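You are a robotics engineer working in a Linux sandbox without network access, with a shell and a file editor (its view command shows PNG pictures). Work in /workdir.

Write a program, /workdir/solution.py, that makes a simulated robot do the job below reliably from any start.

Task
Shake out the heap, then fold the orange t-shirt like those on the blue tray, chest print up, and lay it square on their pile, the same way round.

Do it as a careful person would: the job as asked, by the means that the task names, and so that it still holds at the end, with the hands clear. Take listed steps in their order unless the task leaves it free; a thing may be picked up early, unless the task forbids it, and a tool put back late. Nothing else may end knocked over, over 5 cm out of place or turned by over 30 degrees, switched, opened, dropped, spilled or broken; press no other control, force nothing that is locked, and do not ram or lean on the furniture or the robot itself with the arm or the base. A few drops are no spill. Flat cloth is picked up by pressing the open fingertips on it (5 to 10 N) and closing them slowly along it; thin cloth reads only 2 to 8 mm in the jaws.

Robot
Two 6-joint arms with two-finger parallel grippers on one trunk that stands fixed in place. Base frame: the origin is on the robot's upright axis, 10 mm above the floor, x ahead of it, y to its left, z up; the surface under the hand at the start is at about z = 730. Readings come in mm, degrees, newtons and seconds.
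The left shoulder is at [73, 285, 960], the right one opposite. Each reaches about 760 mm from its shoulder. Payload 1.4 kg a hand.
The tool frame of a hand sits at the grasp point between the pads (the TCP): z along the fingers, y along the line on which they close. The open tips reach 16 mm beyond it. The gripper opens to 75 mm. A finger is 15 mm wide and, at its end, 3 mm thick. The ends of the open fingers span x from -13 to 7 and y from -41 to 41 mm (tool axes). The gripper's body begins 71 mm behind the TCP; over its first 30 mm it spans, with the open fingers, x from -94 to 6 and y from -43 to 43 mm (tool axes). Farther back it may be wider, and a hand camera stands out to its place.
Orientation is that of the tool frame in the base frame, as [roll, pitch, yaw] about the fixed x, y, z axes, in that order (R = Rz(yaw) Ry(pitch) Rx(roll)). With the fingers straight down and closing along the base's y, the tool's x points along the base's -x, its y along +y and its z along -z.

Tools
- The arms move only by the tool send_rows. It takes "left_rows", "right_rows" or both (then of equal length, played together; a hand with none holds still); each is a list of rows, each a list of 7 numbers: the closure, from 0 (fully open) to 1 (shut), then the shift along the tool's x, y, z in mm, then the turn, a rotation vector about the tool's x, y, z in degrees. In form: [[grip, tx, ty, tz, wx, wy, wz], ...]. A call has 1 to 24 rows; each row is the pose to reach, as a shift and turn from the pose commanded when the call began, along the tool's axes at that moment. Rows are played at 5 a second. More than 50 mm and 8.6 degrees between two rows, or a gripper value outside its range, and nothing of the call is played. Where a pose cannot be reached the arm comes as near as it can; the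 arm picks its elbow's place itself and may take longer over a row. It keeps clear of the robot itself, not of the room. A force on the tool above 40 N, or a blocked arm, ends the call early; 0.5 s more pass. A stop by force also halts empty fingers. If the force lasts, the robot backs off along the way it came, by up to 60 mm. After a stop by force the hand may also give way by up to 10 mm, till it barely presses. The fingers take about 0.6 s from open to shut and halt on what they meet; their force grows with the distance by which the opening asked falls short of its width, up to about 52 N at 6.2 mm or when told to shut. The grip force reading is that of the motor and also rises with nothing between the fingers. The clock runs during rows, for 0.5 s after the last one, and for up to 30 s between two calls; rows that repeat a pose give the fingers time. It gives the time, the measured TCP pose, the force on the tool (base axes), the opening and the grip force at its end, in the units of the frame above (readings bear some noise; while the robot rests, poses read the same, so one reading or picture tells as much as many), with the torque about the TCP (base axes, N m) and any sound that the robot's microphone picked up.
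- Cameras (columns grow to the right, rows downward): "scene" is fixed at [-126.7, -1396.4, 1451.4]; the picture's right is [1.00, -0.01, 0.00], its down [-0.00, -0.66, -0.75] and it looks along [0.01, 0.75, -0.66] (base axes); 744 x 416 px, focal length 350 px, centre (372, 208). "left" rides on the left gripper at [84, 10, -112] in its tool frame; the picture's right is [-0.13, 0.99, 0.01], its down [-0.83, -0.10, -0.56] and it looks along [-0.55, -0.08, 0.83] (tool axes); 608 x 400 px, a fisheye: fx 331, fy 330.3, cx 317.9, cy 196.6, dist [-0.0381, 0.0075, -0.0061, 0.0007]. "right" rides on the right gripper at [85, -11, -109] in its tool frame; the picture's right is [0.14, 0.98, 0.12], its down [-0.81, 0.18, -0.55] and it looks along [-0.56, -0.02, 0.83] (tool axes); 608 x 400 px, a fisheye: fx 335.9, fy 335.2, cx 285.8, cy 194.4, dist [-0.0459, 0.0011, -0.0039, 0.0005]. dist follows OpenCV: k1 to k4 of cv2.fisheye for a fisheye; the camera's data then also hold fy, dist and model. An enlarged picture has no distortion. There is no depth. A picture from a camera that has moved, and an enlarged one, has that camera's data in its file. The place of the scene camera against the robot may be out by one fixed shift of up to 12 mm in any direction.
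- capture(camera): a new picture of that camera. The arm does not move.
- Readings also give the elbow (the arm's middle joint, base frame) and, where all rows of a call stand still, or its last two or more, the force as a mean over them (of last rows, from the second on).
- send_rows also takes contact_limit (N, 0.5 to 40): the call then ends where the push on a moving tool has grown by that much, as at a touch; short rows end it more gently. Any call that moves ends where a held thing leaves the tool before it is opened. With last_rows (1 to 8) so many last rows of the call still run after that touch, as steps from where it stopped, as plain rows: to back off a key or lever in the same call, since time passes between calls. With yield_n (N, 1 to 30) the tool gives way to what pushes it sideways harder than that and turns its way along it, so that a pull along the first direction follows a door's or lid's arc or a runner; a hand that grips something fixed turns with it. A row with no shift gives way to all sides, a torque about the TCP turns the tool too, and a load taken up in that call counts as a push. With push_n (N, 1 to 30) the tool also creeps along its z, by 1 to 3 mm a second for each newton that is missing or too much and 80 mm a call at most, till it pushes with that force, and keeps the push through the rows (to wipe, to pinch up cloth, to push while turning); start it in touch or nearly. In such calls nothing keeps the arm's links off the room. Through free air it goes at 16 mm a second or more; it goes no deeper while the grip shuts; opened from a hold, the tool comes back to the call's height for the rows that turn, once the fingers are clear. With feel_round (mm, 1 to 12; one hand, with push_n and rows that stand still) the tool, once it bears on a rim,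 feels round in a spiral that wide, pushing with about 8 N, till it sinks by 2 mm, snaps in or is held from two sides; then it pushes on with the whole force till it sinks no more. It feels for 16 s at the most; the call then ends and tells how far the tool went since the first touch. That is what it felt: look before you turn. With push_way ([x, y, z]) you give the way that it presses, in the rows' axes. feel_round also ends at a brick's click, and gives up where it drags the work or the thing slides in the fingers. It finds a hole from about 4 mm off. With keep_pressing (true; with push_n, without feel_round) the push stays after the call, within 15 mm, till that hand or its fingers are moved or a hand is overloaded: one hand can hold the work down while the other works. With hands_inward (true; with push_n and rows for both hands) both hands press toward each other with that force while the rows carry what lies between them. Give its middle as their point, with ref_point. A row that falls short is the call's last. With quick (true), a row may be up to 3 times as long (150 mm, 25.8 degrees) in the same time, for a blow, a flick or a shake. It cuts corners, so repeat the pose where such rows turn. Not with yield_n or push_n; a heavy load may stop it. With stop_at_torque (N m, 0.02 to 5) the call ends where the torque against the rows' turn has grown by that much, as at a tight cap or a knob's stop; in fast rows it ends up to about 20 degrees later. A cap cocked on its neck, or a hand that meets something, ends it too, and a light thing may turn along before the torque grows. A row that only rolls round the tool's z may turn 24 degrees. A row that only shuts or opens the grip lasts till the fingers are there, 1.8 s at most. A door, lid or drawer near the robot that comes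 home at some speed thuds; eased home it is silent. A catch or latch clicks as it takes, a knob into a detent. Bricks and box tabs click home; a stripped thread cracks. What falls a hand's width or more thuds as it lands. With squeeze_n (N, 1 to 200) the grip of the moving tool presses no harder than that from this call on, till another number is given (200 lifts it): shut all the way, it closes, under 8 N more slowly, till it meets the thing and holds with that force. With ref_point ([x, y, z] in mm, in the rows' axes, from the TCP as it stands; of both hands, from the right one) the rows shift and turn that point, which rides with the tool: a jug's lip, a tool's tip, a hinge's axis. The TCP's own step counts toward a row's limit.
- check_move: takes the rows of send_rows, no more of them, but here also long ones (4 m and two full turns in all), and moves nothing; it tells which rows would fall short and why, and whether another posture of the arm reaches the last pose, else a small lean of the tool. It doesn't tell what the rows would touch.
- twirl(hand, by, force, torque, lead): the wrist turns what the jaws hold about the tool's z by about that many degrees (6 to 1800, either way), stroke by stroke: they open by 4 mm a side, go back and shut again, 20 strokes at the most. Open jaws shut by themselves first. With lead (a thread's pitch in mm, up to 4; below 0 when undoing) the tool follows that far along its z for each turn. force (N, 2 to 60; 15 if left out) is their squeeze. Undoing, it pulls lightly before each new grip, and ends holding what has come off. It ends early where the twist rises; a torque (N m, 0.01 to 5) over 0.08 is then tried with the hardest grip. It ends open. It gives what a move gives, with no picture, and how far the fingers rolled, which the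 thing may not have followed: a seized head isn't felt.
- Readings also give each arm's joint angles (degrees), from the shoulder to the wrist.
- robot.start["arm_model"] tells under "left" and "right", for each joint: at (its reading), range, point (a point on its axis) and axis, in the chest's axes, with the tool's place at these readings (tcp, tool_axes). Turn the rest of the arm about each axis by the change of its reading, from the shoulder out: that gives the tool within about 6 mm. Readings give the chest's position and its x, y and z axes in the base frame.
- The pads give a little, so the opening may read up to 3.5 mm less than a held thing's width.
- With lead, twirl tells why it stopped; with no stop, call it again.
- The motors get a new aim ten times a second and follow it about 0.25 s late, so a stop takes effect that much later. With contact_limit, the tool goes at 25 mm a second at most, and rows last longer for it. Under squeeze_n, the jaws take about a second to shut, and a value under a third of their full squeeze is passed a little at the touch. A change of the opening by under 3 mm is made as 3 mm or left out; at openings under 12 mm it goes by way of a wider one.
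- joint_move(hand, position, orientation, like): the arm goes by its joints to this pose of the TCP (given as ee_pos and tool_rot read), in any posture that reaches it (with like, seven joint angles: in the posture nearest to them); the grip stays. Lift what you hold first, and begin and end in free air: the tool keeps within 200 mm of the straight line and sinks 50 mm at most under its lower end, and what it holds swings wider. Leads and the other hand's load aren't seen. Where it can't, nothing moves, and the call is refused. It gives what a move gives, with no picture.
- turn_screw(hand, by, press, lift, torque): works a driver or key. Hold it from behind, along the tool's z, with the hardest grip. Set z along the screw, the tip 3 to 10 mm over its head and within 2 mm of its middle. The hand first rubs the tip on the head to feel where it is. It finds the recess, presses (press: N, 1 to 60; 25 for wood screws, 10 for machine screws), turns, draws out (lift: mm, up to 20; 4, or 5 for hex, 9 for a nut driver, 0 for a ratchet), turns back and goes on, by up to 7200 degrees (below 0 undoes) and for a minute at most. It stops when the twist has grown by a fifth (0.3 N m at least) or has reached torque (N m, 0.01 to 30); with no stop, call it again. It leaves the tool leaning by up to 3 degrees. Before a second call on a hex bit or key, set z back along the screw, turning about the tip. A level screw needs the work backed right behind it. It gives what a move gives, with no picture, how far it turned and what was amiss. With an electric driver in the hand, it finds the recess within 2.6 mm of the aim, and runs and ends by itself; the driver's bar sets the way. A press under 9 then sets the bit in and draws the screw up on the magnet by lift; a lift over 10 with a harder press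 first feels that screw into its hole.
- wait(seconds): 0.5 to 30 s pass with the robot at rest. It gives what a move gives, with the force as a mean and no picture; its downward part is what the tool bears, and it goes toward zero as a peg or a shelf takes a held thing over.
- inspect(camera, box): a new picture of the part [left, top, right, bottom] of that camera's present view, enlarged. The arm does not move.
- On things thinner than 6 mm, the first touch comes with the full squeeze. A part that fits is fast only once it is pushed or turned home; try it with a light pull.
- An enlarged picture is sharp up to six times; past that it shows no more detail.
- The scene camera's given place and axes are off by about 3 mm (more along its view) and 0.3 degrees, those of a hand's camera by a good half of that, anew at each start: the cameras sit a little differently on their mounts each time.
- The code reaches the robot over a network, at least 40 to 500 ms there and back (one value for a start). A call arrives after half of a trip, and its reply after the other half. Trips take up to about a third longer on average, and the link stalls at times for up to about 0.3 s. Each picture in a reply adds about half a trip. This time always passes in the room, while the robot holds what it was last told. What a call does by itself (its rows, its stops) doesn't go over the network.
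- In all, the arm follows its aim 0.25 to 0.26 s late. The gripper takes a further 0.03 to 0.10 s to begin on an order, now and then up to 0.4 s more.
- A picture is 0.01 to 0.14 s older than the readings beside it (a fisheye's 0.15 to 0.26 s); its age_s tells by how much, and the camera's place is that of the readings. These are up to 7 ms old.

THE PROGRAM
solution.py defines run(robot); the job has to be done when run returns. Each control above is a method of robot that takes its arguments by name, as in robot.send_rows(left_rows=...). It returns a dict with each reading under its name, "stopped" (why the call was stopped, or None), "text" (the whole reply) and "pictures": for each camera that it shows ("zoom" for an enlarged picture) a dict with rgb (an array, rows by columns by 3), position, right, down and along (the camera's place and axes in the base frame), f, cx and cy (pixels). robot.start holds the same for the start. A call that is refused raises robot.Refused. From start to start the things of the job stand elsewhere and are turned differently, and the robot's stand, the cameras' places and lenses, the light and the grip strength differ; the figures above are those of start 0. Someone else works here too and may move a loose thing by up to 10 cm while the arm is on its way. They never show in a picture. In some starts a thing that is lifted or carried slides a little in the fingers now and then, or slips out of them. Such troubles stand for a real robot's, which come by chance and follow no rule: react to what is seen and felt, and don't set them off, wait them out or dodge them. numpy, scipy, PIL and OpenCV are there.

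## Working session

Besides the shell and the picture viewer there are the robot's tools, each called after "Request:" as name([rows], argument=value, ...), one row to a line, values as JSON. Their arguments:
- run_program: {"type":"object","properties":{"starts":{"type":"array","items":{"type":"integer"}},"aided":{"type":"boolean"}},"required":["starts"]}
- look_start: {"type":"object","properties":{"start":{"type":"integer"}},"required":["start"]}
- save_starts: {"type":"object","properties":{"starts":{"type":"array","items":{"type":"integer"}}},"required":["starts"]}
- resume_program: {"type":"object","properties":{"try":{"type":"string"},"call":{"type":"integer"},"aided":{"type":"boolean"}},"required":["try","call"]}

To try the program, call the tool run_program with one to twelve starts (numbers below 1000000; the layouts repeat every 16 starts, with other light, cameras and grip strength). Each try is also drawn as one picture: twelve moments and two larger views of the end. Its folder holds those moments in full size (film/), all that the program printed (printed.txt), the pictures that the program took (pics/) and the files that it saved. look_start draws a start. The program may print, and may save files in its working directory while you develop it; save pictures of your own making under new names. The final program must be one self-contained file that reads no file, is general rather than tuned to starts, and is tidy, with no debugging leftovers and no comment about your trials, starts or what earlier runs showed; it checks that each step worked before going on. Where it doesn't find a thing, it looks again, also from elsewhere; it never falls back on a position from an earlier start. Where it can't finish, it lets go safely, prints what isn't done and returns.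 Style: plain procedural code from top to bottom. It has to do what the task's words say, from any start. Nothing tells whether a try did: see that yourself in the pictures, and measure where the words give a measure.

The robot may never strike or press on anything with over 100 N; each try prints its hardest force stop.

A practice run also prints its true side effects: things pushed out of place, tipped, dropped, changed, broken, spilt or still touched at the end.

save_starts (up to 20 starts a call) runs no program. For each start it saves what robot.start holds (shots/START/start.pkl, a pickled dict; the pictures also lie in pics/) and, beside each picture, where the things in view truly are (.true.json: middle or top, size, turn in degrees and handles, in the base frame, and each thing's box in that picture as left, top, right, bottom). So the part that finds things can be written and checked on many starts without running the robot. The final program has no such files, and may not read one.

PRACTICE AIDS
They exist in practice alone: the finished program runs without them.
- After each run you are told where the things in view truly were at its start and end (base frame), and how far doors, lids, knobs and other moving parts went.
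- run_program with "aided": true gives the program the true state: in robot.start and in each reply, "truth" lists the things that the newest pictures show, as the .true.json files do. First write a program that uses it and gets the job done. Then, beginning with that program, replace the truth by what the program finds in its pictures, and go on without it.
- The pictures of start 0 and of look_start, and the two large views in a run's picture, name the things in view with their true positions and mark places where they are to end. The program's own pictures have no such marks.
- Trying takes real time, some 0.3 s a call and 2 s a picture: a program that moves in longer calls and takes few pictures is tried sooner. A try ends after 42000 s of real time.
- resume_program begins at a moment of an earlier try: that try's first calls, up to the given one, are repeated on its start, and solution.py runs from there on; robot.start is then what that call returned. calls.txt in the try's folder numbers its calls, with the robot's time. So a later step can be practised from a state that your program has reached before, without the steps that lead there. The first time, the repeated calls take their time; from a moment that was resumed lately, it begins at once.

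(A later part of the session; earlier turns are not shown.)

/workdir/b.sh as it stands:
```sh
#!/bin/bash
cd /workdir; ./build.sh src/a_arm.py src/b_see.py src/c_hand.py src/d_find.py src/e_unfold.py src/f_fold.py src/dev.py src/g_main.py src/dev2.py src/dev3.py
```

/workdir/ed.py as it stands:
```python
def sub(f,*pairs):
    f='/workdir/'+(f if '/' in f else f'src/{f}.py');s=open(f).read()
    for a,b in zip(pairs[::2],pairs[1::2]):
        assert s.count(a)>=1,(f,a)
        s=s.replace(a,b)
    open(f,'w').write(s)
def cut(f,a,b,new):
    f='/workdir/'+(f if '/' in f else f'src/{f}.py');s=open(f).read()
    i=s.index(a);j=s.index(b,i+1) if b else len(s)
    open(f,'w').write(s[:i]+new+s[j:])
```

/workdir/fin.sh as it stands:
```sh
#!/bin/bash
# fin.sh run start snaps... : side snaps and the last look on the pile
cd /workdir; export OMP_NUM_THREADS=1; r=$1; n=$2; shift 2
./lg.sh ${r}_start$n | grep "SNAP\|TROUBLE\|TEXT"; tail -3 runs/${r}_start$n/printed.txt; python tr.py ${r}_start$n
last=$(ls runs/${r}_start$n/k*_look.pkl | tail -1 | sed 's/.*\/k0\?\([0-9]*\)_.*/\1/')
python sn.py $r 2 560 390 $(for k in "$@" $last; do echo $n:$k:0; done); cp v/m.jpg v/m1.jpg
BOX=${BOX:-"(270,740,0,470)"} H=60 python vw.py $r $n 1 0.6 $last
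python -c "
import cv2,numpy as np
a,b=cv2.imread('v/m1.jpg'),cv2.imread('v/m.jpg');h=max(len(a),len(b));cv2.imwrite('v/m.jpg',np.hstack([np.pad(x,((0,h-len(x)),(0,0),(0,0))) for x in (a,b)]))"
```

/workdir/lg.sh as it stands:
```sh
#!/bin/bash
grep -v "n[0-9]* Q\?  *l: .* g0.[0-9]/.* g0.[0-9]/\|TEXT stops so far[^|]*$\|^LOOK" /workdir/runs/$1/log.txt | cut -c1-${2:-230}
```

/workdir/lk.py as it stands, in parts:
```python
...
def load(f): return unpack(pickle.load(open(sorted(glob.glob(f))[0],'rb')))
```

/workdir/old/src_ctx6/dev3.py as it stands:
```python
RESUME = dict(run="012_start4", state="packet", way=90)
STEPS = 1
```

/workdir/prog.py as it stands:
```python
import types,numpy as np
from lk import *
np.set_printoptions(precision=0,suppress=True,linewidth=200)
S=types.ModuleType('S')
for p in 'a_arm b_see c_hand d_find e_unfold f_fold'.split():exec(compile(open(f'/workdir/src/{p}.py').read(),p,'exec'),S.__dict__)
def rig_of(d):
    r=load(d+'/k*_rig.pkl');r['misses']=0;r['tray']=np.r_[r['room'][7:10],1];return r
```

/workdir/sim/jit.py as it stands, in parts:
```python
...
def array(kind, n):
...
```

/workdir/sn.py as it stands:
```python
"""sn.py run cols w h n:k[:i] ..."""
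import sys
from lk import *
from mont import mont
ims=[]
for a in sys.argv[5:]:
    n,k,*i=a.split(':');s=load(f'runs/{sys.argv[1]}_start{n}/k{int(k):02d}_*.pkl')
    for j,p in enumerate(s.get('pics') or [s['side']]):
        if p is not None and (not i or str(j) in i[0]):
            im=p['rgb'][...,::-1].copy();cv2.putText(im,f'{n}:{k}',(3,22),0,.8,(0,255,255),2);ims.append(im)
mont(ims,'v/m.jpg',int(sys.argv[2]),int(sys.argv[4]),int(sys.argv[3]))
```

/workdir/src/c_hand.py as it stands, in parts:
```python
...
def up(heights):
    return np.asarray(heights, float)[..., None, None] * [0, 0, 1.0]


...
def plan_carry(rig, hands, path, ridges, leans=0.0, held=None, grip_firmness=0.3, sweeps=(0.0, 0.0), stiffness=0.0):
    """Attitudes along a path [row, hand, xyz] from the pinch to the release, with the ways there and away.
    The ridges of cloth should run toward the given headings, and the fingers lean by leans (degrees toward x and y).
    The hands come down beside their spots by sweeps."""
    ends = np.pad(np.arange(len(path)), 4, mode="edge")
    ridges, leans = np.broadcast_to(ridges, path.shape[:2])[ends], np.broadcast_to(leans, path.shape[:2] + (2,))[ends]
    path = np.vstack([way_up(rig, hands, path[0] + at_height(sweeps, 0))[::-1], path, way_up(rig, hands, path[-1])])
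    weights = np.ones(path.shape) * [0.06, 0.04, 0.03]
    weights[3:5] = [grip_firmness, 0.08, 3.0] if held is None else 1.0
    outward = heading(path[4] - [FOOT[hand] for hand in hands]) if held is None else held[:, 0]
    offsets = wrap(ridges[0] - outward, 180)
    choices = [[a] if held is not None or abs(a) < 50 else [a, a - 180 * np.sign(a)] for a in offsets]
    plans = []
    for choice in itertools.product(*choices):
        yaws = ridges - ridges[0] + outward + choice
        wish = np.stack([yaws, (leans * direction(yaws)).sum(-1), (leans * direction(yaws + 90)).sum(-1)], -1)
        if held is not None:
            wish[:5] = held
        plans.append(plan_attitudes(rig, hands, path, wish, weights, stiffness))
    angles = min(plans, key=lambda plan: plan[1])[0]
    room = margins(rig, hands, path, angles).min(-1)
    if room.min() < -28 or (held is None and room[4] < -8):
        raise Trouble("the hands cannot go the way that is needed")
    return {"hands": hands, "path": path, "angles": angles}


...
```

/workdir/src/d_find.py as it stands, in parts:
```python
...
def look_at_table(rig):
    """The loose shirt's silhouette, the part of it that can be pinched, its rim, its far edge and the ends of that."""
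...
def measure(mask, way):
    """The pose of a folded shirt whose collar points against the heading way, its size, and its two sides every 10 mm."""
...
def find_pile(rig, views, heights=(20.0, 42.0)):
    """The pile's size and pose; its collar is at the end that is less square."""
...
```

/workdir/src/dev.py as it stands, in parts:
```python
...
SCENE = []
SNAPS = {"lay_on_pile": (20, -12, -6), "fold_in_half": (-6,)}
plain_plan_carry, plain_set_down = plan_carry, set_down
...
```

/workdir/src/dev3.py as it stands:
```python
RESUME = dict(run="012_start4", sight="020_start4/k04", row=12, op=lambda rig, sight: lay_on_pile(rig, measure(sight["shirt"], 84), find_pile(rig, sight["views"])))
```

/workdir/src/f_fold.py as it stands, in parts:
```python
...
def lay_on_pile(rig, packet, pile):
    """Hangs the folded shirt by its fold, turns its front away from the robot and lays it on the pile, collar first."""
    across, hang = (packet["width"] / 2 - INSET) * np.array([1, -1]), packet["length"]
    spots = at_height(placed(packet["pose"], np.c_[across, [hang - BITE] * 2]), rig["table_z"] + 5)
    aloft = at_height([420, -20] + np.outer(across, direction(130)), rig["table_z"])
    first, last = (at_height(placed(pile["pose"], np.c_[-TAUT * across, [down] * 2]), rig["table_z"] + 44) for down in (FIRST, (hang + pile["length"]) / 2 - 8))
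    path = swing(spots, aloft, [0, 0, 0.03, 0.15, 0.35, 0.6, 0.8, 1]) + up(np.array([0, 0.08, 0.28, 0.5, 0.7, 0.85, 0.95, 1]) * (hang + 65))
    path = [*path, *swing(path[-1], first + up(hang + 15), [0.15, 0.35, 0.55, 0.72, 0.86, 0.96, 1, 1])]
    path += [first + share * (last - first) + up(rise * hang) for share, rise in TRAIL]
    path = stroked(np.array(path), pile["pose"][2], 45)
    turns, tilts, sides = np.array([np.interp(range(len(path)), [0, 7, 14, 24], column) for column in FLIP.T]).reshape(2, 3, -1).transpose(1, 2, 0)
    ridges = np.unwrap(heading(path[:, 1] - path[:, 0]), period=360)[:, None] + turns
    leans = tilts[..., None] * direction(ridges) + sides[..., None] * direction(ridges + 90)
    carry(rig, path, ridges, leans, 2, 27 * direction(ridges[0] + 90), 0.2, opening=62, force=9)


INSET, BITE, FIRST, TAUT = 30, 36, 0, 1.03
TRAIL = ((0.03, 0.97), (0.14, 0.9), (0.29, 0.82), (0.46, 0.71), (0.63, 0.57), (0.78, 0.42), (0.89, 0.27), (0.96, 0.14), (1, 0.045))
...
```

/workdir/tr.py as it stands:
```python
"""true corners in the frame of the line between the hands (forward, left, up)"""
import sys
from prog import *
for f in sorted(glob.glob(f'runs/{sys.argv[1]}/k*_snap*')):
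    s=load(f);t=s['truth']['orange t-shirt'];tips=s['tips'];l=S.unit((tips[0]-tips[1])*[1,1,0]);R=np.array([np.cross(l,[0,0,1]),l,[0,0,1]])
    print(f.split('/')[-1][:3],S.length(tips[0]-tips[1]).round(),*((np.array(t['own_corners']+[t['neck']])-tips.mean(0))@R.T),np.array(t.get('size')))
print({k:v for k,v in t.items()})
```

View /workdir/v/m.jpg

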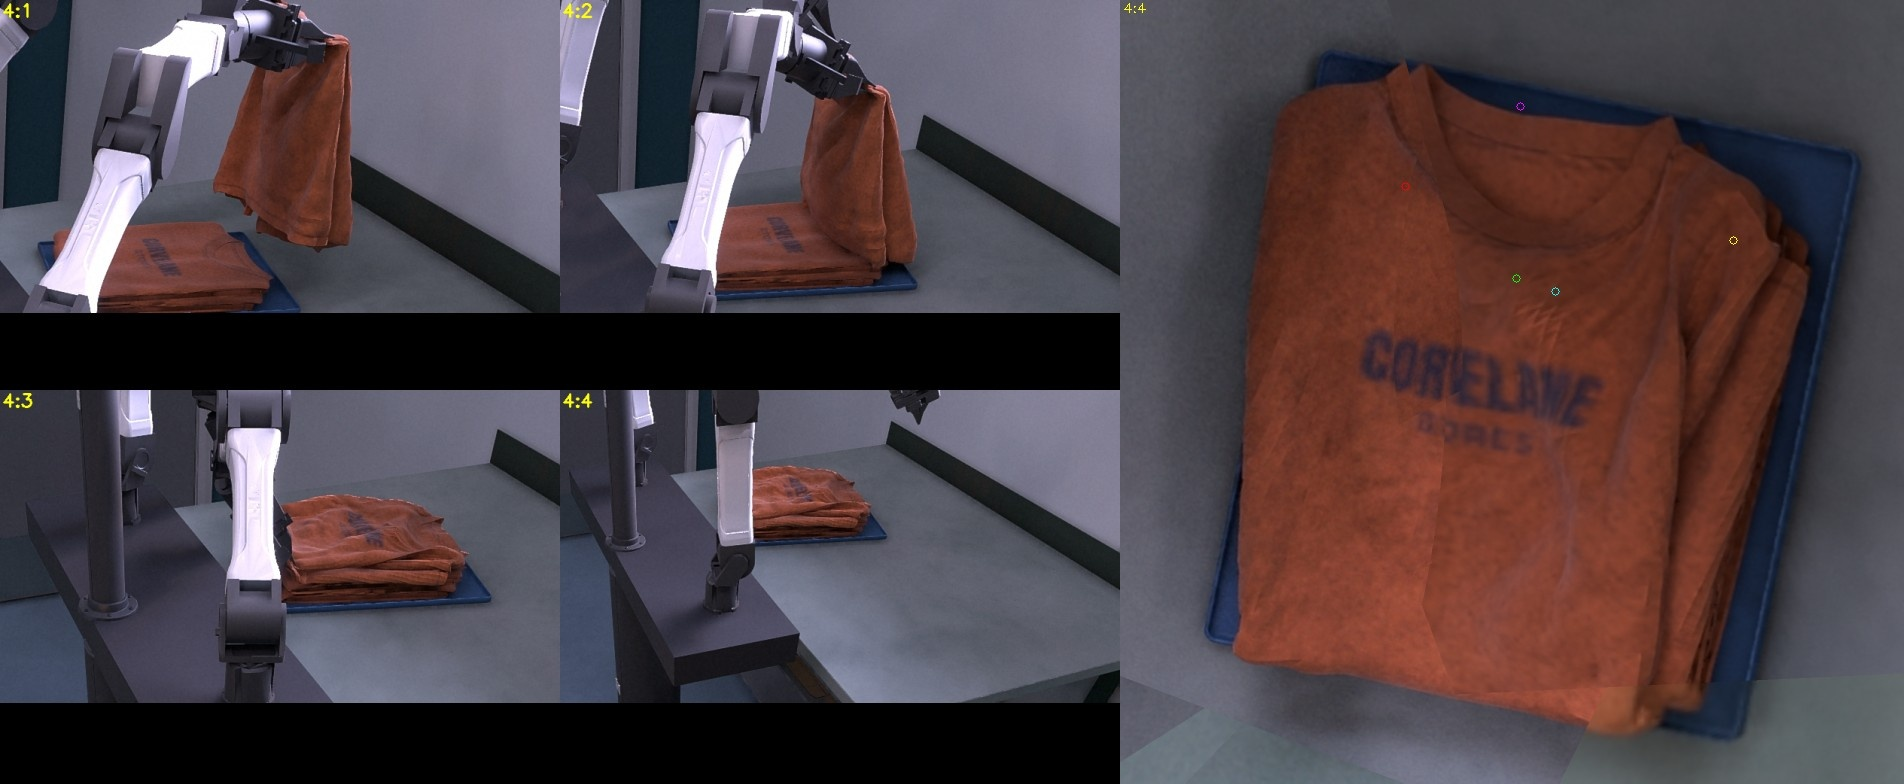

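```bash
cd /workdir; export OMP_NUM_THREADS=1; cat > t1.py <<'E'
import tp
from tp import *
rig=rig_of('runs/012_start4');tp.res=[];k=load('runs/020_start4/k04_look.pkl');rig['tray']=k['tray'];S.look=lambda rig:k['views'];s=S.look_at_table(rig)
pile=S.find_pile(rig,s['views']);pk=S.measure(s['shirt'],84);print(k['truth'])
for S.INSET,psi,t0 in itertools.product((50,60,70),(20,30),(-10,-25)):
    S.FLIP = np.array([[t0, psi-t0, -12, -40, 40-psi, -12], [0, psi, 15, 0, -psi, 15], [0, psi, 70, 0, -psi, 70], [8, psi+6, 40, 0, -psi, 45]])
    S.lay_on_pile(rig,pk,pile);a=tp.P['angles'];print(S.INSET,psi,t0,np.array(tp.res[-1][:2]),a[3].ravel(),a[4].ravel(),a[19].ravel(),a[28].ravel())
E
python t1.py
```

```text
{'orange t-shirt': {'name': 'orange t-shirt', 'centre': [418.0, -246.0, 745.0], 'corners': [[524.0, -422.0, 747.0], [562.0, -110.0, 757.0], [306.0, -79.0, 759.0], [285.0, -404.0, 741.0]], 'top_z': 778.0, 'own_corners': [[388.0, -397.0, 737.0], [471.0, -401.0, 758.0], [335.0, -288.0, 739.0], [473.0, -308.0, 753.0]], 'lies_open': 0.25, 'neck': [394.0, -420.0, 735.0]}, 'folded orange t-shirt': {'name': 'folded orange t-shirt', 'centre': [510.0, 241.0, 766.0], 'corners': [[645.0, 98.0, 770.0], [668.0, 358.0, 773.0], [379.0, 406.0, 773.0], [306.0, 140.0, 766.0]], 'top_z': 776.0}, 'folded orange t-shirt2': {'name': 'folded orange t-shirt', 'centre': [503.0, 236.0, 747.0], 'corners': [[631.0, 88.0, 751.0], [665.0, 345.0, 755.0], [381.0, 406.0, 755.0], [296.0, 145.0, 747.0]], 'top_z': 756.0}, 'shirt tray': {'name': 'shirt tray', 'centre': [509.0, 236.0, 739.0], 'size': [315.0, 395.0, 12.0], 'yaw': -101.0, 'tilt': 0, 'foot_top_z': [733.0, 745.0]}}
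50 20 -10 [ 7. 29.] [-14.  44. -12. 138. -13.  12.] [-10.  37. -12. 133. -10.  12.] [-95.  27.  56.  79.  32. -87.] [-84.  28.  23.  77.  30. -42.]
50 20 -25 [ 7. 31.] [-30.  49. -12. 135. -12.  12.] [-27.  45. -12. 132.  -9.  12.] [-97.  21.  55.  79.  33. -86.] [-87.  23.  23.  77.  31. -43.]
50 30 -10 [ 7. 30.] [-14.  46. -12. 137. -10.  12.] [-10.  37. -12. 132.  -7.  12.] [-95.  28.  56.  78.  35. -85.] [-83.  28.  25.  76.  33. -42.]
50 30 -25 [ 7. 34.] [-29.  51. -12. 135.  -8.  12.] [-27.  46. -12. 131.  -6.  12.] [-97.  21.  55.  78.  36. -84.] [-87.  23.  25.  76.  34. -42.]
60 20 -10 [ 7. 28.] [-14.  45. -12. 136. -10.  12.] [ -9.  41. -12. 132.  -7.  12.] [-94.  30.  55.  79.  35. -88.] [-83.  32.  19.  76.  33. -44.]
60 20 -25 [ 6. 28.] [-30.  49. -12. 134.  -8.  12.] [-29.  46. -12. 131.  -4.  12.] [-98.  21.  55.  78.  38. -87.] [-89.  24.  18.  76.  36. -45.]
60 30 -10 [ 7. 29.] [-14.  47. -12. 135.  -6.  12.] [ -8.  41. -12. 131.  -4.  12.] [-93.  31.  55.  77.  39. -86.] [-82.  32.  22.  75.  37. -43.]
60 30 -25 [ 6. 29.] [-29.  50. -12. 134.  -4.  12.] [-28.  46. -12. 130.  -1.  12.] [-98.  22.  54.  77.  41. -85.] [-88.  24.  21.  75.  39. -44.]
70 20 -10 [ 7. 27.] [-13.  47. -12. 134.  -6.  12.] [ -8.  44. -12. 131.  -3.  12.] [-93.  33.  55.  78.  40. -90.] [-83.  35.  16.  75.  37. -45.]
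70 20 -25 [ 5. 29.] [-29.  49. -12. -44.  14. -12.] [-28.  46. -12. -38.   4. -12.] [-98.  21.  54. -95. -35.  78.] [-89.  24.  27. -83. -35.  64.]
70 30 -10 [ 7. 28.] [-13.  48. -12. 134.  -2.  12.] [ -8.  44. -12. 130.   0.  12.] [-93.  34.  55.  77.  43. -88.] [-82.  35.  18.  74.  40. -44.]
70 30 -25 [ 5. 25.] [-29.  51. -12. 133.   1.  12.] [-29.  46. -12. 129.   5.  12.] [-99.  22.  54.  75.  47. -85.] [-90.  25.  17.  73.  45. -45.]
```

```bash
cd /workdir; export OMP_NUM_THREADS=1; cat > e1.py <<'E'
from ed import *
cut('f_fold','INSET, BITE, FIRST',None,'''INSET, BITE, FIRST, TAUT = 62, 36, 20, 1.05
TRAIL = ((0.03, 0.97), (0.14, 0.9), (0.29, 0.82), (0.46, 0.71), (0.63, 0.57), (0.78, 0.42), (0.89, 0.27), (0.96, 0.14), (1, 0.045))
FLIP = np.array([[-10, 40, -12, -40, 10, -12], [0, 28, 15, 0, -28, 15], [0, 28, 70, 0, -28, 70], [8, 34, 40, 0, -28, 45]])
''')
sub('f_fold','[0, 0, 0.03, 0.15, 0.35, 0.6, 0.8, 1]) + up(np.array([0, 0.08, 0.28, 0.5, 0.7, 0.85, 0.95, 1])','[0, 0, 0.1, 0.35, 0.65, 1]) + up(np.array([0, 0.15, 0.4, 0.65, 0.85, 1])',
 '[0.15, 0.35, 0.55, 0.72, 0.86, 0.96, 1, 1]','[0.2, 0.42, 0.64, 0.85, 0.97, 1]','[0, 7, 14, 24]','[0, 5, 11, 20]')
sub('c_hand','[0.06, 0.04, 0.03]','[0.06, 0.04, 0.03 + 0.3 * stiffness]')
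sub('dev','(20, -12, -6)','(-6,)')
E
PYTHONPATH=/workdir python e1.py; sed -i 's/row=12, //' src/dev3.py; ./b.sh
```

```text
(no output)
```

Request:
resume_program(try="020_start4", call=570, aided=true)

```text
start 4: the program ran to its end; ended at 623 s after 30 calls; force stops 0; side effects: shirt tray was pushed out of place; picture: runs/022_start4/film.png
truly, at the start (base frame, mm): orange t-shirt middle [501.0, -322.0, 776.0], its own corners (two of the hem, then the upper outer ends) [[457.0, -378.0, 735.0], [474.0, -330.0, 735.0], [590.0, -371.0, 740.0], [442.0, -411.0, 735.0]], the middle of its top edge [418.0, -236.0, 737.0], 13% lying open
truly, at the end (base frame, mm): orange t-shirt middle [482.0, 250.0, 787.0], its own corners (two of the hem, then the upper outer ends) [[624.0, 266.0, 791.0], [603.0, 155.0, 781.0], [566.0, 286.0, 798.0], [552.0, 196.0, 780.0]], the middle of its top edge [668.0, 215.0, 777.0], 29% lying open; folded orange t-shirt middle [510.0, 241.0, 765.0]
```

```bash
cd /workdir; ./lg.sh 022_start4; ./fin.sh 022 4 1
```

```text
PLAN lay_on_pile 31 6.0 7 82 [ 359.2 -123.4  735.6  498.3 -135.   735.6] [ -9.   42.2 -12.  130.9   1.   12. ] [311.3 351.2 793.9 282.9 207.4 793.9] [-80.6  28.   23.4  77.5  40.7 -34.7]
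[599.0 +7.6 w3/6] send_rows n19 Q  l: [349.  -90.1 931.1] F[-0.4  0.3  0.8] g62.3/0.2 r: [ 508.2 -115.1  925.6] F[-5.6 -2.7 -2.3] g61.4/0.0
[602.6 +3.6 w38/44] send_rows n13 Q  l: [ 358.2 -127.5  766. ] F[-0.1  1.7  9.6] g6.5/41.8 r: [ 507.1 -120.5  755. ] F[2.  2.1 8.3] g6.8/38.1
[607.7 +5.1 w94/138] send_rows n22 Q  l: [349.7 350.1 811.2] F[-2.  -1.8  1.4] g5.9/39.3 r: [312.9 200.8 817.2] F[ 0.7 -3.4  1.8] g6.5/36.2
SNAP 1 lay_on_pile [358.6 338.9 793.7 327.8 199.3 796.1]
[610.7 +3.0 w38/189] send_rows n9 Q  l: [330.  365.  984.5] F[1.  2.5 0.4] g36.0/0.1 r: [262.6 190.8 985.1] F[ 0.  -2.1 -1.6] g36.3/0.1
TRAY [506.9 233.5 -11.3   1. ] calls 30
SNAP 1 lay_on_pile [358.6 338.9 793.7 327.8 199.3 796.1]
k01 143.0 [274.  58.  -4.] [277. -56. -14.] [213.  65.   3.] [219. -27. -15.] [328.  17. -18.] None
{'name': 'orange t-shirt', 'centre': [482.0, 250.0, 788.0], 'corners': [[623.0, 75.0, 772.0], [683.0, 345.0, 780.0], [343.0, 386.0, 811.0], [313.0, 158.0, 798.0]], 'top_z': 822.0, 'own_corners': [[623.0, 267.0, 791.0], [602.0, 155.0, 781.0], [565.0, 287.0, 798.0], [551.0, 196.0, 780.0]], 'lies_open': 0.28, 'neck': [667.0, 215.0, 777.0]}
```

View /workdir/v/m.jpg

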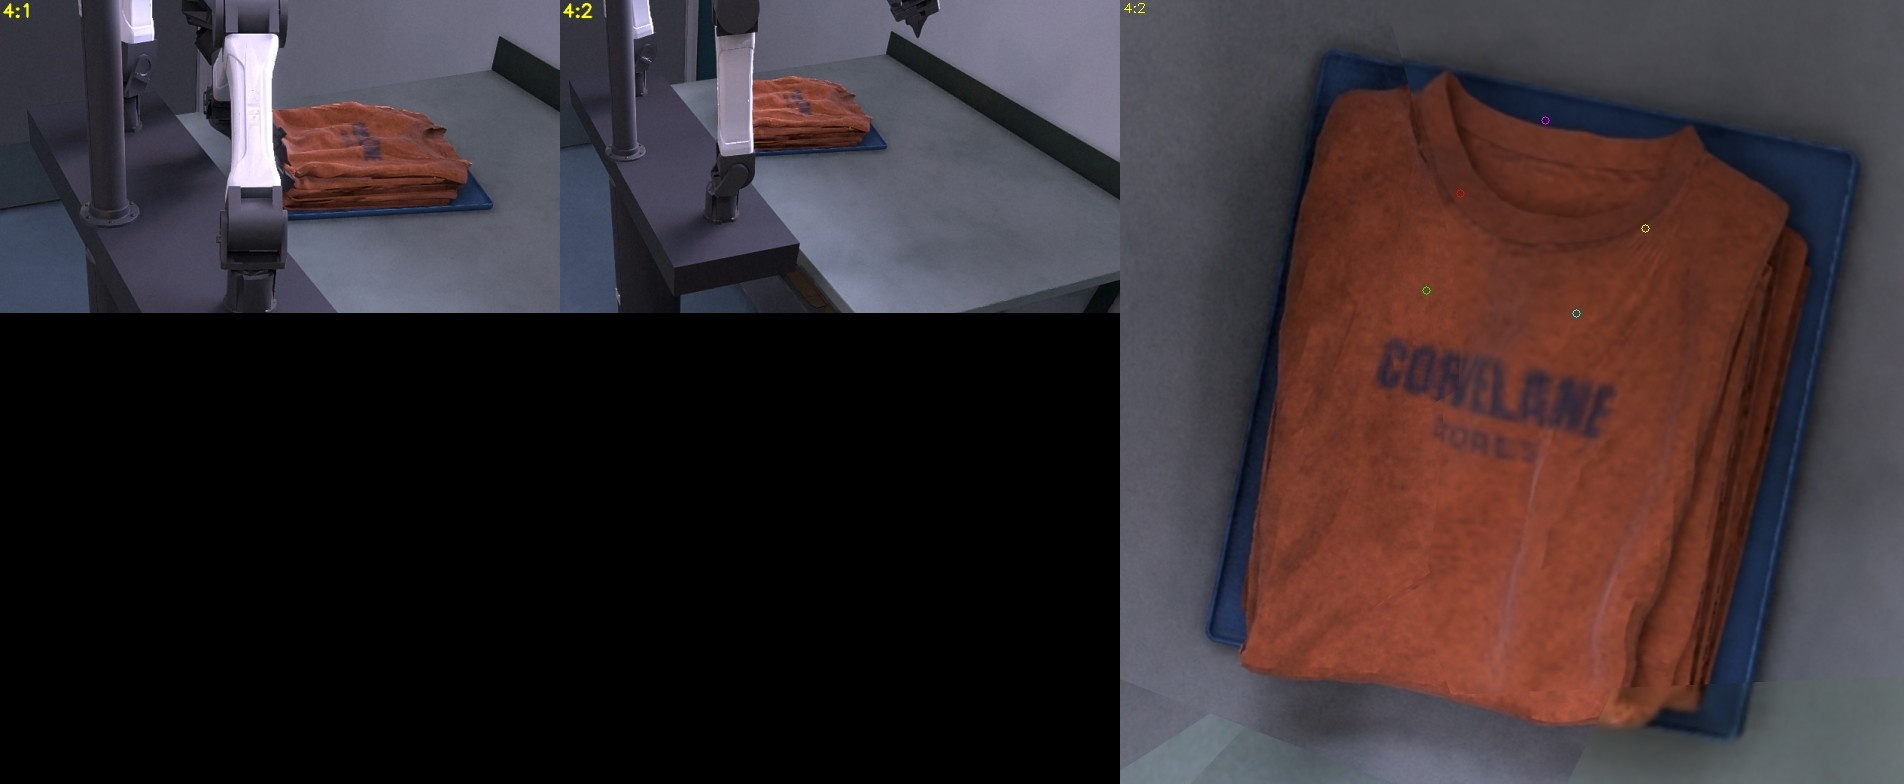

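```bash
cd /workdir && ls . src && wc -l src/* && cat b.sh && cat src/a_arm.py
```

```text
.:
__pycache__
a.log
b.log
b.sh
build.sh
cache.py
chain.py
ctl
e1.py
ed.py
fake.py
fin.sh
fits.py
hires.py
lg.sh
lk.py
mont.py
old
pics
prog.py
q.py
runs
shots
show.py
sim
sn.py
solution.py
src
start0
t1.py
t2.py
t3.py
t4.py
t5.py
t6.py
t7.py
t8.py
t9.py
tc.py
tf.py
tl.py
tm.py
tm2.py
tm3.py
tm4.py
top.log
tp.py
tq.py
tr.py
tt.py
v
vw.py

src:
a_arm.py
b_see.py
c_hand.py
d_find.py
dev.py
dev2.py
dev3.py
e_unfold.py
f_fold.py
g_main.py
  279 src/a_arm.py
  239 src/b_see.py
  163 src/c_hand.py
  273 src/d_find.py
  133 src/dev.py
   52 src/dev2.py
    1 src/dev3.py
  139 src/e_unfold.py
  151 src/f_fold.py
   76 src/g_main.py
 1506 total
#!/bin/bash
cd /workdir; ./build.sh src/a_arm.py src/b_see.py src/c_hand.py src/d_find.py src/e_unfold.py src/f_fold.py src/dev.py src/g_main.py src/dev2.py src/dev3.py
import itertools

import numpy as np
import cv2
from scipy import linalg, ndimage, optimize
from scipy.spatial.transform import Rotation

HANDS = ("left", "right")
MIRROR = np.array([-1, 1, 1, 1, -1, -1])

# Arm geometry in mm and degrees, joint stiffness in N m per radian.
FOOT = {"left": np.array([60.0, 300.0, 960.0]), "right": np.array([60.0, -300.0, 960.0])}
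FEET = np.array([FOOT[hand] for hand in HANDS])
SHOULDER, UPPER, FORE, FORE_BEND, WRIST, FINGER, TCP_OFFSET = 20.0, 264.0, 252.2, 13.77, 74.1, 166.2, 44.3
Q_MIN = np.array([-140.0, -88.0, 25.0, -88.0, -88.0, -118.0])
Q_MAX = np.array([140.0, 118.0, 165.0, 88.0, 88.0, 118.0])
STIFFNESS = np.array([80.0, 80.0, 80.0, 10.0, 10.0, 10.0])
LINK_MASS = np.array([0.0, 1.3, 0.9, 0.45, 0.35, 0.6])
TIP = np.array([3.0, 0.0, 16.0])
HAND_CORNERS = np.array([[102, 0, -95], [102, 0, -128], [-94, 60, -71], [-94, -60, -71], [6, 60, -71], [6, -60, -71]], float)
# Balls that cover the hand (place in the tool's frame, radius) and the arm (link, place across and along it, radius).
HAND_BALLS = np.array([[-3, 0, -5, 28], [-15, 0, -55, 38], [-75, 0, -80, 34], [-44, 0, -125, 34], [-44, 0, -170, 38], [86, 0, -118, 18],
                       [35, 0, -122, 14]])
ARM_BALLS = np.array([[1, -14, 39, 59], [1, -9, 142, 48], [1, -7, 225, 58], [2, -53, 21, 87], [2, -49, 85, 44], [2, -24, 141, 39],
                      [2, -8, 211, 45], [2, 4, 253, 51], [3, -65, 67, 40]])
BALL_RADII = np.r_[HAND_BALLS[:, 3], ARM_BALLS[:, 3]]
# Front, half width and top of the trunk; front, half width and underside of the head.
TRUNK, HEAD = (178.0, 490.0, 858.0), (50.0, 110.0, 1380.0)
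FINGERS_DOWN = np.diag([-1.0, 1.0, -1.0])


class Trouble(Exception):
    """A step could not be carried out as planned."""


# ---------------------------------------------------------------- geometry

def unit(v):
    v = np.asarray(v, float)
    return v / np.maximum(np.linalg.norm(v, axis=-1, keepdims=True), 1e-9)


def length(v):
    return np.linalg.norm(v, axis=-1)


def heading(v):
    return np.degrees(np.arctan2(v[..., 1], v[..., 0]))


def direction(degrees):
    return np.stack([np.cos(np.radians(degrees)), np.sin(np.radians(degrees))], -1)


def wrap(degrees, period=360.0):
    return (degrees + period / 2) % period - period / 2


def turn(axis, degrees):
    """Rotation matrices about the axis x (0), y (1) or z (2)."""
    a = np.radians(np.asarray(degrees, float))
    i, j = (axis + 1) % 3, (axis + 2) % 3
    R = np.zeros(a.shape + (3, 3))
    R[..., axis, axis] = 1
    R[..., i, i] = R[..., j, j] = np.cos(a)
    R[..., j, i] = np.sin(a)
    R[..., i, j] = -np.sin(a)
    return R


def attitude(yaw, tilt, side):
    """Tool axes for pinching a ridge that runs toward yaw; the fingers lean along it by tilt and to its left by side."""
    return turn(2, yaw) @ turn(0, side) @ turn(1, -tilt) @ FINGERS_DOWN


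def forward(hand, q):
    """TCP position, tool axes, and a point on and the direction of each joint axis."""
    A = turn(2, q[..., 0])
    upper, fore, B = (A @ turn(1, q[..., 1:last].sum(-1) - bend) for last, bend in ((2, 0), (3, FORE_BEND), (4, 0)))
    R = B @ turn(0, -q[..., 4]) @ turn(2, q[..., 5])
    none = np.zeros(A.shape[:-1])
    links = np.stack([none, SHOULDER * A[..., 0], UPPER * upper[..., 2], FORE * fore[..., 2], WRIST * B[..., 2], none], -2)
    points = FOOT[hand] + np.cumsum(links, -2)
    axes = np.stack([A[..., 2], A[..., 1], A[..., 1], A[..., 1], -B[..., 0], R[..., 2]], -2)
    return points[..., 5, :] + R @ [TCP_OFFSET, 0, FINGER], R, points, axes


def inverse(hand, p, R):
    """Joint angles for TCP poses; beyond the arm's length the elbow's angle falls below its range."""
    w = p - R @ [TCP_OFFSET, 0, FINGER] - FOOT[hand]
    q1 = heading(w)
    local = turn(2, -q1) @ R
    q5 = np.degrees(np.arcsin(np.clip(local[..., 1, 2], -1, 1)))
    lean = wrap(np.degrees(np.arctan2(local[..., 0, 2], local[..., 2, 2])) - 110) + 110
    r = length(w[..., :2]) - SHOULDER - WRIST * np.sin(np.radians(lean))
    h = w[..., 2] - WRIST * np.cos(np.radians(lean))
    span = np.hypot(r, h)
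    bend = np.arccos(np.clip((span ** 2 - UPPER ** 2 - FORE ** 2) / (2 * UPPER * FORE), -1, 1))
    q2 = np.degrees(np.arctan2(r, h) - np.arctan2(FORE * np.sin(bend), UPPER + FORE * np.cos(bend)))
    q3 = np.degrees(bend) + FORE_BEND
    q6 = heading((turn(0, q5) @ turn(1, -lean) @ local)[..., :, 0])
    return np.stack([q1, q2, q3 - np.maximum(span - UPPER - FORE, 0), lean - q2 - q3, q5, q6], -1)


def gravity_torque(R, points, axes):
    middles = np.array([points[0], points[1:3].mean(0), points[2:4].mean(0), points[4] + 40 * axes[4],
                        points[4] + 30 * R[:, 2], points[4] + R @ [5, 0, 85]])
    weights = np.outer(LINK_MASS, [0, 0, -9.81e-3])
    moments = np.cross(middles[None] - points[:, None], weights[None]) * np.triu(np.ones((6, 6)))[..., None]
    return (moments.sum(1) * axes).sum(1)


def joint_error(errors, torque):
    """True minus read joint angles: offsets, sag under gravity, and play in the wrist."""
    return errors[:6] + errors[6:12] * torque + np.eye(6)[4] * errors[12] * np.tanh(torque[4] / 0.05)


def foot_turn(errors):
    return turn(0, errors[16]) @ turn(1, errors[17])


def true_pose(rig, hand, q):
    """Where the fingertips and the tool's axes truly are when the motors read q."""
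    errors = rig["errors"][hand]
    p, R = forward(hand, q + joint_error(errors, gravity_torque(*forward(hand, q)[1:])))[:2]
    T = foot_turn(errors)
    return FOOT[hand] + errors[13:16] + T @ (p + R @ TIP - FOOT[hand]), T @ R


def true_joints(rig, hand, tip, R):
    errors = rig["errors"][hand]
    T = foot_turn(errors)
    return inverse(hand, (tip - R @ TIP - FOOT[hand] - errors[13:16]) @ T + FOOT[hand], T.T @ R)


def motor_joints(rig, hand, tip, R, force=(0.0, 0.0, 0.0)):
    """The angles to command so that the fingertips are at tip and exert this force."""
    q = true_joints(rig, hand, np.asarray(tip, float), R)
    q[2] = max(q[2], FORE_BEND)
    p, R, points, axes = forward(hand, q)
    torque = np.cross(axes, p + R @ TIP - points) @ force / 1000
    q = q - joint_error(rig["errors"][hand], gravity_torque(R, points, axes)) + np.degrees(torque / STIFFNESS)
    q[1:4] += max(Q_MIN[2] + 0.5 - q[2], 0) * np.array([-0.5, 1, -0.5])
    return np.clip(q, Q_MIN + 0.5, Q_MAX - 0.5)


def arm_balls(hand, q):
    p, R, points, axes = forward(hand, q)
    along = unit(np.diff(points, axis=-2))[..., ARM_BALLS[:, 0], :]
    arm = points[..., ARM_BALLS[:, 0], :] + ARM_BALLS[:, 1:2] * np.cross(axes[..., 1:2, :], along) + ARM_BALLS[:, 2:3] * along
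    return np.concatenate([p[..., None, :] + HAND_BALLS[:, :3] @ np.swapaxes(R, -1, -2), arm], -2)


def gaps_between_arms(left_balls, right_balls):
    return (length(left_balls[..., None, :] - right_balls[..., None, :, :]) - BALL_RADII).min(-1) - BALL_RADII


def arm_gap(left_q, right_q):
    return gaps_between_arms(arm_balls("left", left_q), arm_balls("right", right_q)).min()


def margins(rig, hands, tips, angles):
    """The distances to the joints' limits (degrees), and to the end of the reach, the table and the robot itself (mm)."""
    found, balls = [], []
    for i, hand in enumerate(hands):
        tip, R = tips[..., i, :], attitude(*np.moveaxis(angles[..., i, :], -1, 0))
        q = true_joints(rig, hand, tip, R)
        balls.append(arm_balls(hand, q))
        bend = q[..., 2:3] - FORE_BEND
        slack = UPPER + FORE - np.sqrt(UPPER ** 2 + FORE ** 2 + 2 * UPPER * FORE * np.cos(np.radians(bend)))
        q = q - rig["errors"][hand][:6]
        x, y, z = np.moveaxis(tip[..., None] + R @ (HAND_CORNERS - TIP).T, -2, 0)
        found += [np.where(bend > 0, slack, bend) - 2, np.delete(q - Q_MIN, 2, -1), Q_MAX - q, z - rig["table_z"] - 5,
                  np.max([x - TRUNK[0], np.abs(y) - TRUNK[1], z - TRUNK[2]], 0)]
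        x, y, z = np.moveaxis(balls[-1], -1, 0)
        found.append((np.max([x - HEAD[0], np.abs(y) - HEAD[1], HEAD[2] - z], 0) - BALL_RADII) / 2)
    if len(hands) == 2:
        found.append(gaps_between_arms(*balls) / 5)
    return np.concatenate(found, -1)


# ---------------------------------------------------------------- moving

def read_pose(reply, hand):
    R = Rotation.from_euler("xyz", reply[hand + "_tool_rot"], degrees=True).as_matrix()
    return np.array(reply[hand + "_ee_pos"], float), R


def read_joints(rig, hand):
    return inverse(hand, *read_pose(rig["reply"], hand))


def fingertips(rig, hand):
    return true_pose(rig, hand, read_joints(rig, hand))[0]


def hold_still(rig):
    """Commands both hands to where they are, so that later rows start from a known pose."""
    for hand in HANDS:
        reply = rig["reply"]
        rig["aim"][hand] = np.r_[read_joints(rig, hand), rig["aim"][hand][6]]
        try:
            rig["reply"] = rig["robot"].joint_move(hand=hand, position=list(reply[hand + "_ee_pos"]),
                                                   orientation=list(reply[hand + "_tool_rot"]), like=list(reply[hand + "_joint angles"]))
        except rig["robot"].Refused:
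            pass


def step_size(hand, a, b):
    """The step between two sets of joint angles, as a share of the longest ordinary row."""
    (pa, Ra), (pb, Rb) = forward(hand, a)[:2], forward(hand, b)[:2]
    return max(length(pa - pb) / 49, np.degrees(Rotation.from_matrix(Ra.T @ Rb).magnitude()) / 8.4, np.abs(a - b).max() / 15)


def play(rig, plans):
    """Plays rows of six joint angles and a closure, for one hand or both."""
    count = max(len(plan) for plan in plans.values())
    plans = {hand: np.array([rig["aim"][hand], *plan, *[plan[-1]] * (count - len(plan))]) for hand, plan in plans.items()}
    sizes = [max(step_size(hand, plan[i], plan[i + 1]) for hand, plan in plans.items()) for i in range(count)]
    times = []
    for i in range(count):
        parts = 2 if len(plans) == 2 and sizes[i] > 0.4 and arm_gap(plans["left"][i + 1], plans["right"][i]) < 8 else 1
        while any(step_size(hand, a, b) > 2.95 for hand, plan in plans.items() for a, b in itertools.pairwise(np.linspace(*plan[i:i + 2], parts + 1))):
            parts += 1
        times += list(np.linspace(i, i + 1, parts + 1)[1:])
    for first in range(0, len(times), 24):
        rows = {}
        for hand, plan in plans.items():
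            p0, R0 = forward(hand, rig["aim"][hand])[:2]
            rows[hand + "_rows"] = []
            for row in np.stack([np.interp(times[first:first + 24], range(count + 1), column) for column in plan.T], 1):
                p, R = forward(hand, row)[:2]
                spin = Rotation.from_matrix(R0.T @ R).as_rotvec(degrees=True)
                rows[hand + "_rows"].append(np.r_[np.clip(row[6], 0, 1), (p - p0) @ R0, spin].tolist())
                rig["aim"][hand] = row
        reply = rig["reply"] = rig["robot"].send_rows(quick=bool(max(sizes) > 1), **rows)
        if reply["stopped"] or "out of reach" in reply["text"]:
            for hand in plans:
                width = reply[hand + "_grip_width"]
                rig["aim"][hand][6] = 1 if width < 20 else 1 - width / 75
            hold_still(rig)
            raise Trouble(f"a move ended early ({reply['stopped'] or 'it fell short'})")


def joint_path(hand, start, goal, pace=1.6):
    steps = np.linspace(start[:6], goal[:6], 9)
    count = int(8 * max(step_size(hand, a, b) for a, b in zip(steps, steps[1:])) / pace) + 1
    count = max(count, int(np.abs(goal[:6] - start[:6]).max() / 20) + 1)
    return [np.r_[q, goal[6]] for q in np.linspace(start[:6], goal[:6], count + 1)[1:]]


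def go(rig, goals, rest=0):
    """Moves the joints straight to their goals (six angles and a closure for each hand)."""
    plans = {hand: joint_path(hand, rig["aim"][hand], np.asarray(goal, float)) for hand, goal in goals.items()}
    play(rig, {hand: plan + plan[-1:] * rest for hand, plan in plans.items()})


def plan_attitudes(rig, hands, path, wish, firmness, stiffness):
    """Yaw, tilt and side along a path that keep all margins, change smoothly and stay near the wish; and their cost."""
    count = 3 * len(hands)
    steps = np.kron(np.diff(np.eye(len(path)), axis=0), np.eye(count))
    twists = np.kron(np.eye(len(path))[5:-4] - np.eye(len(path))[4], np.diag([stiffness, stiffness, 0] * len(hands)))
    smooth, pull = 0.03 * steps.T @ steps, np.diag(firmness.ravel() ** 2) + twists.T @ twists
    nudges = np.eye(count + 1, count, -1).reshape(count + 1, 1, -1, 3) * 0.3
    angles, outward = wish.copy(), path - [FOOT[hand] for hand in hands]
    leans = np.arange(0.0, 140, 5)
    wrists = np.stack([-outward[..., 2], length(outward[..., :2])], -1)[..., None, :] - (WRIST + FINGER) * direction(leans)
    needed = leans[np.argmin(np.maximum(length(wrists), 510), -1)][..., None]
    angles[:6, :, 0] += wrap(heading(outward[4]) - wish[4, :, 0]) * np.minimum(needed[4, :, 0] / 40, 1) * (firmness[4, :, 2] > 1)
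    angles[..., 1:] = np.where(needed > 0, needed * direction(heading(outward) - angles[..., 0]), wish[..., 1:])
    for stride in np.geomspace(25, 1, 22):
        lacks = 2 * np.logaddexp(0, (6 - margins(rig, hands, path, angles + nudges)) / 2)
        J = np.moveaxis(lacks[1:] - lacks[0], 0, 1) / 0.3
        slope = pull @ (angles - wish).ravel() + smooth @ angles.ravel() + (J @ lacks[0][..., None]).ravel()
        curvature = pull + 0.003 * np.eye(len(pull)) + smooth + linalg.block_diag(*(J @ np.swapaxes(J, 1, 2)))
        step = np.linalg.solve(curvature, -slope).reshape(angles.shape)
        angles += step / np.maximum(length(step) / stride, 1)[..., None]
    off = (angles - wish).ravel()
    return angles, off @ pull @ off + angles.ravel() @ smooth @ angles.ravel() + (lacks[0] ** 2).sum()
```

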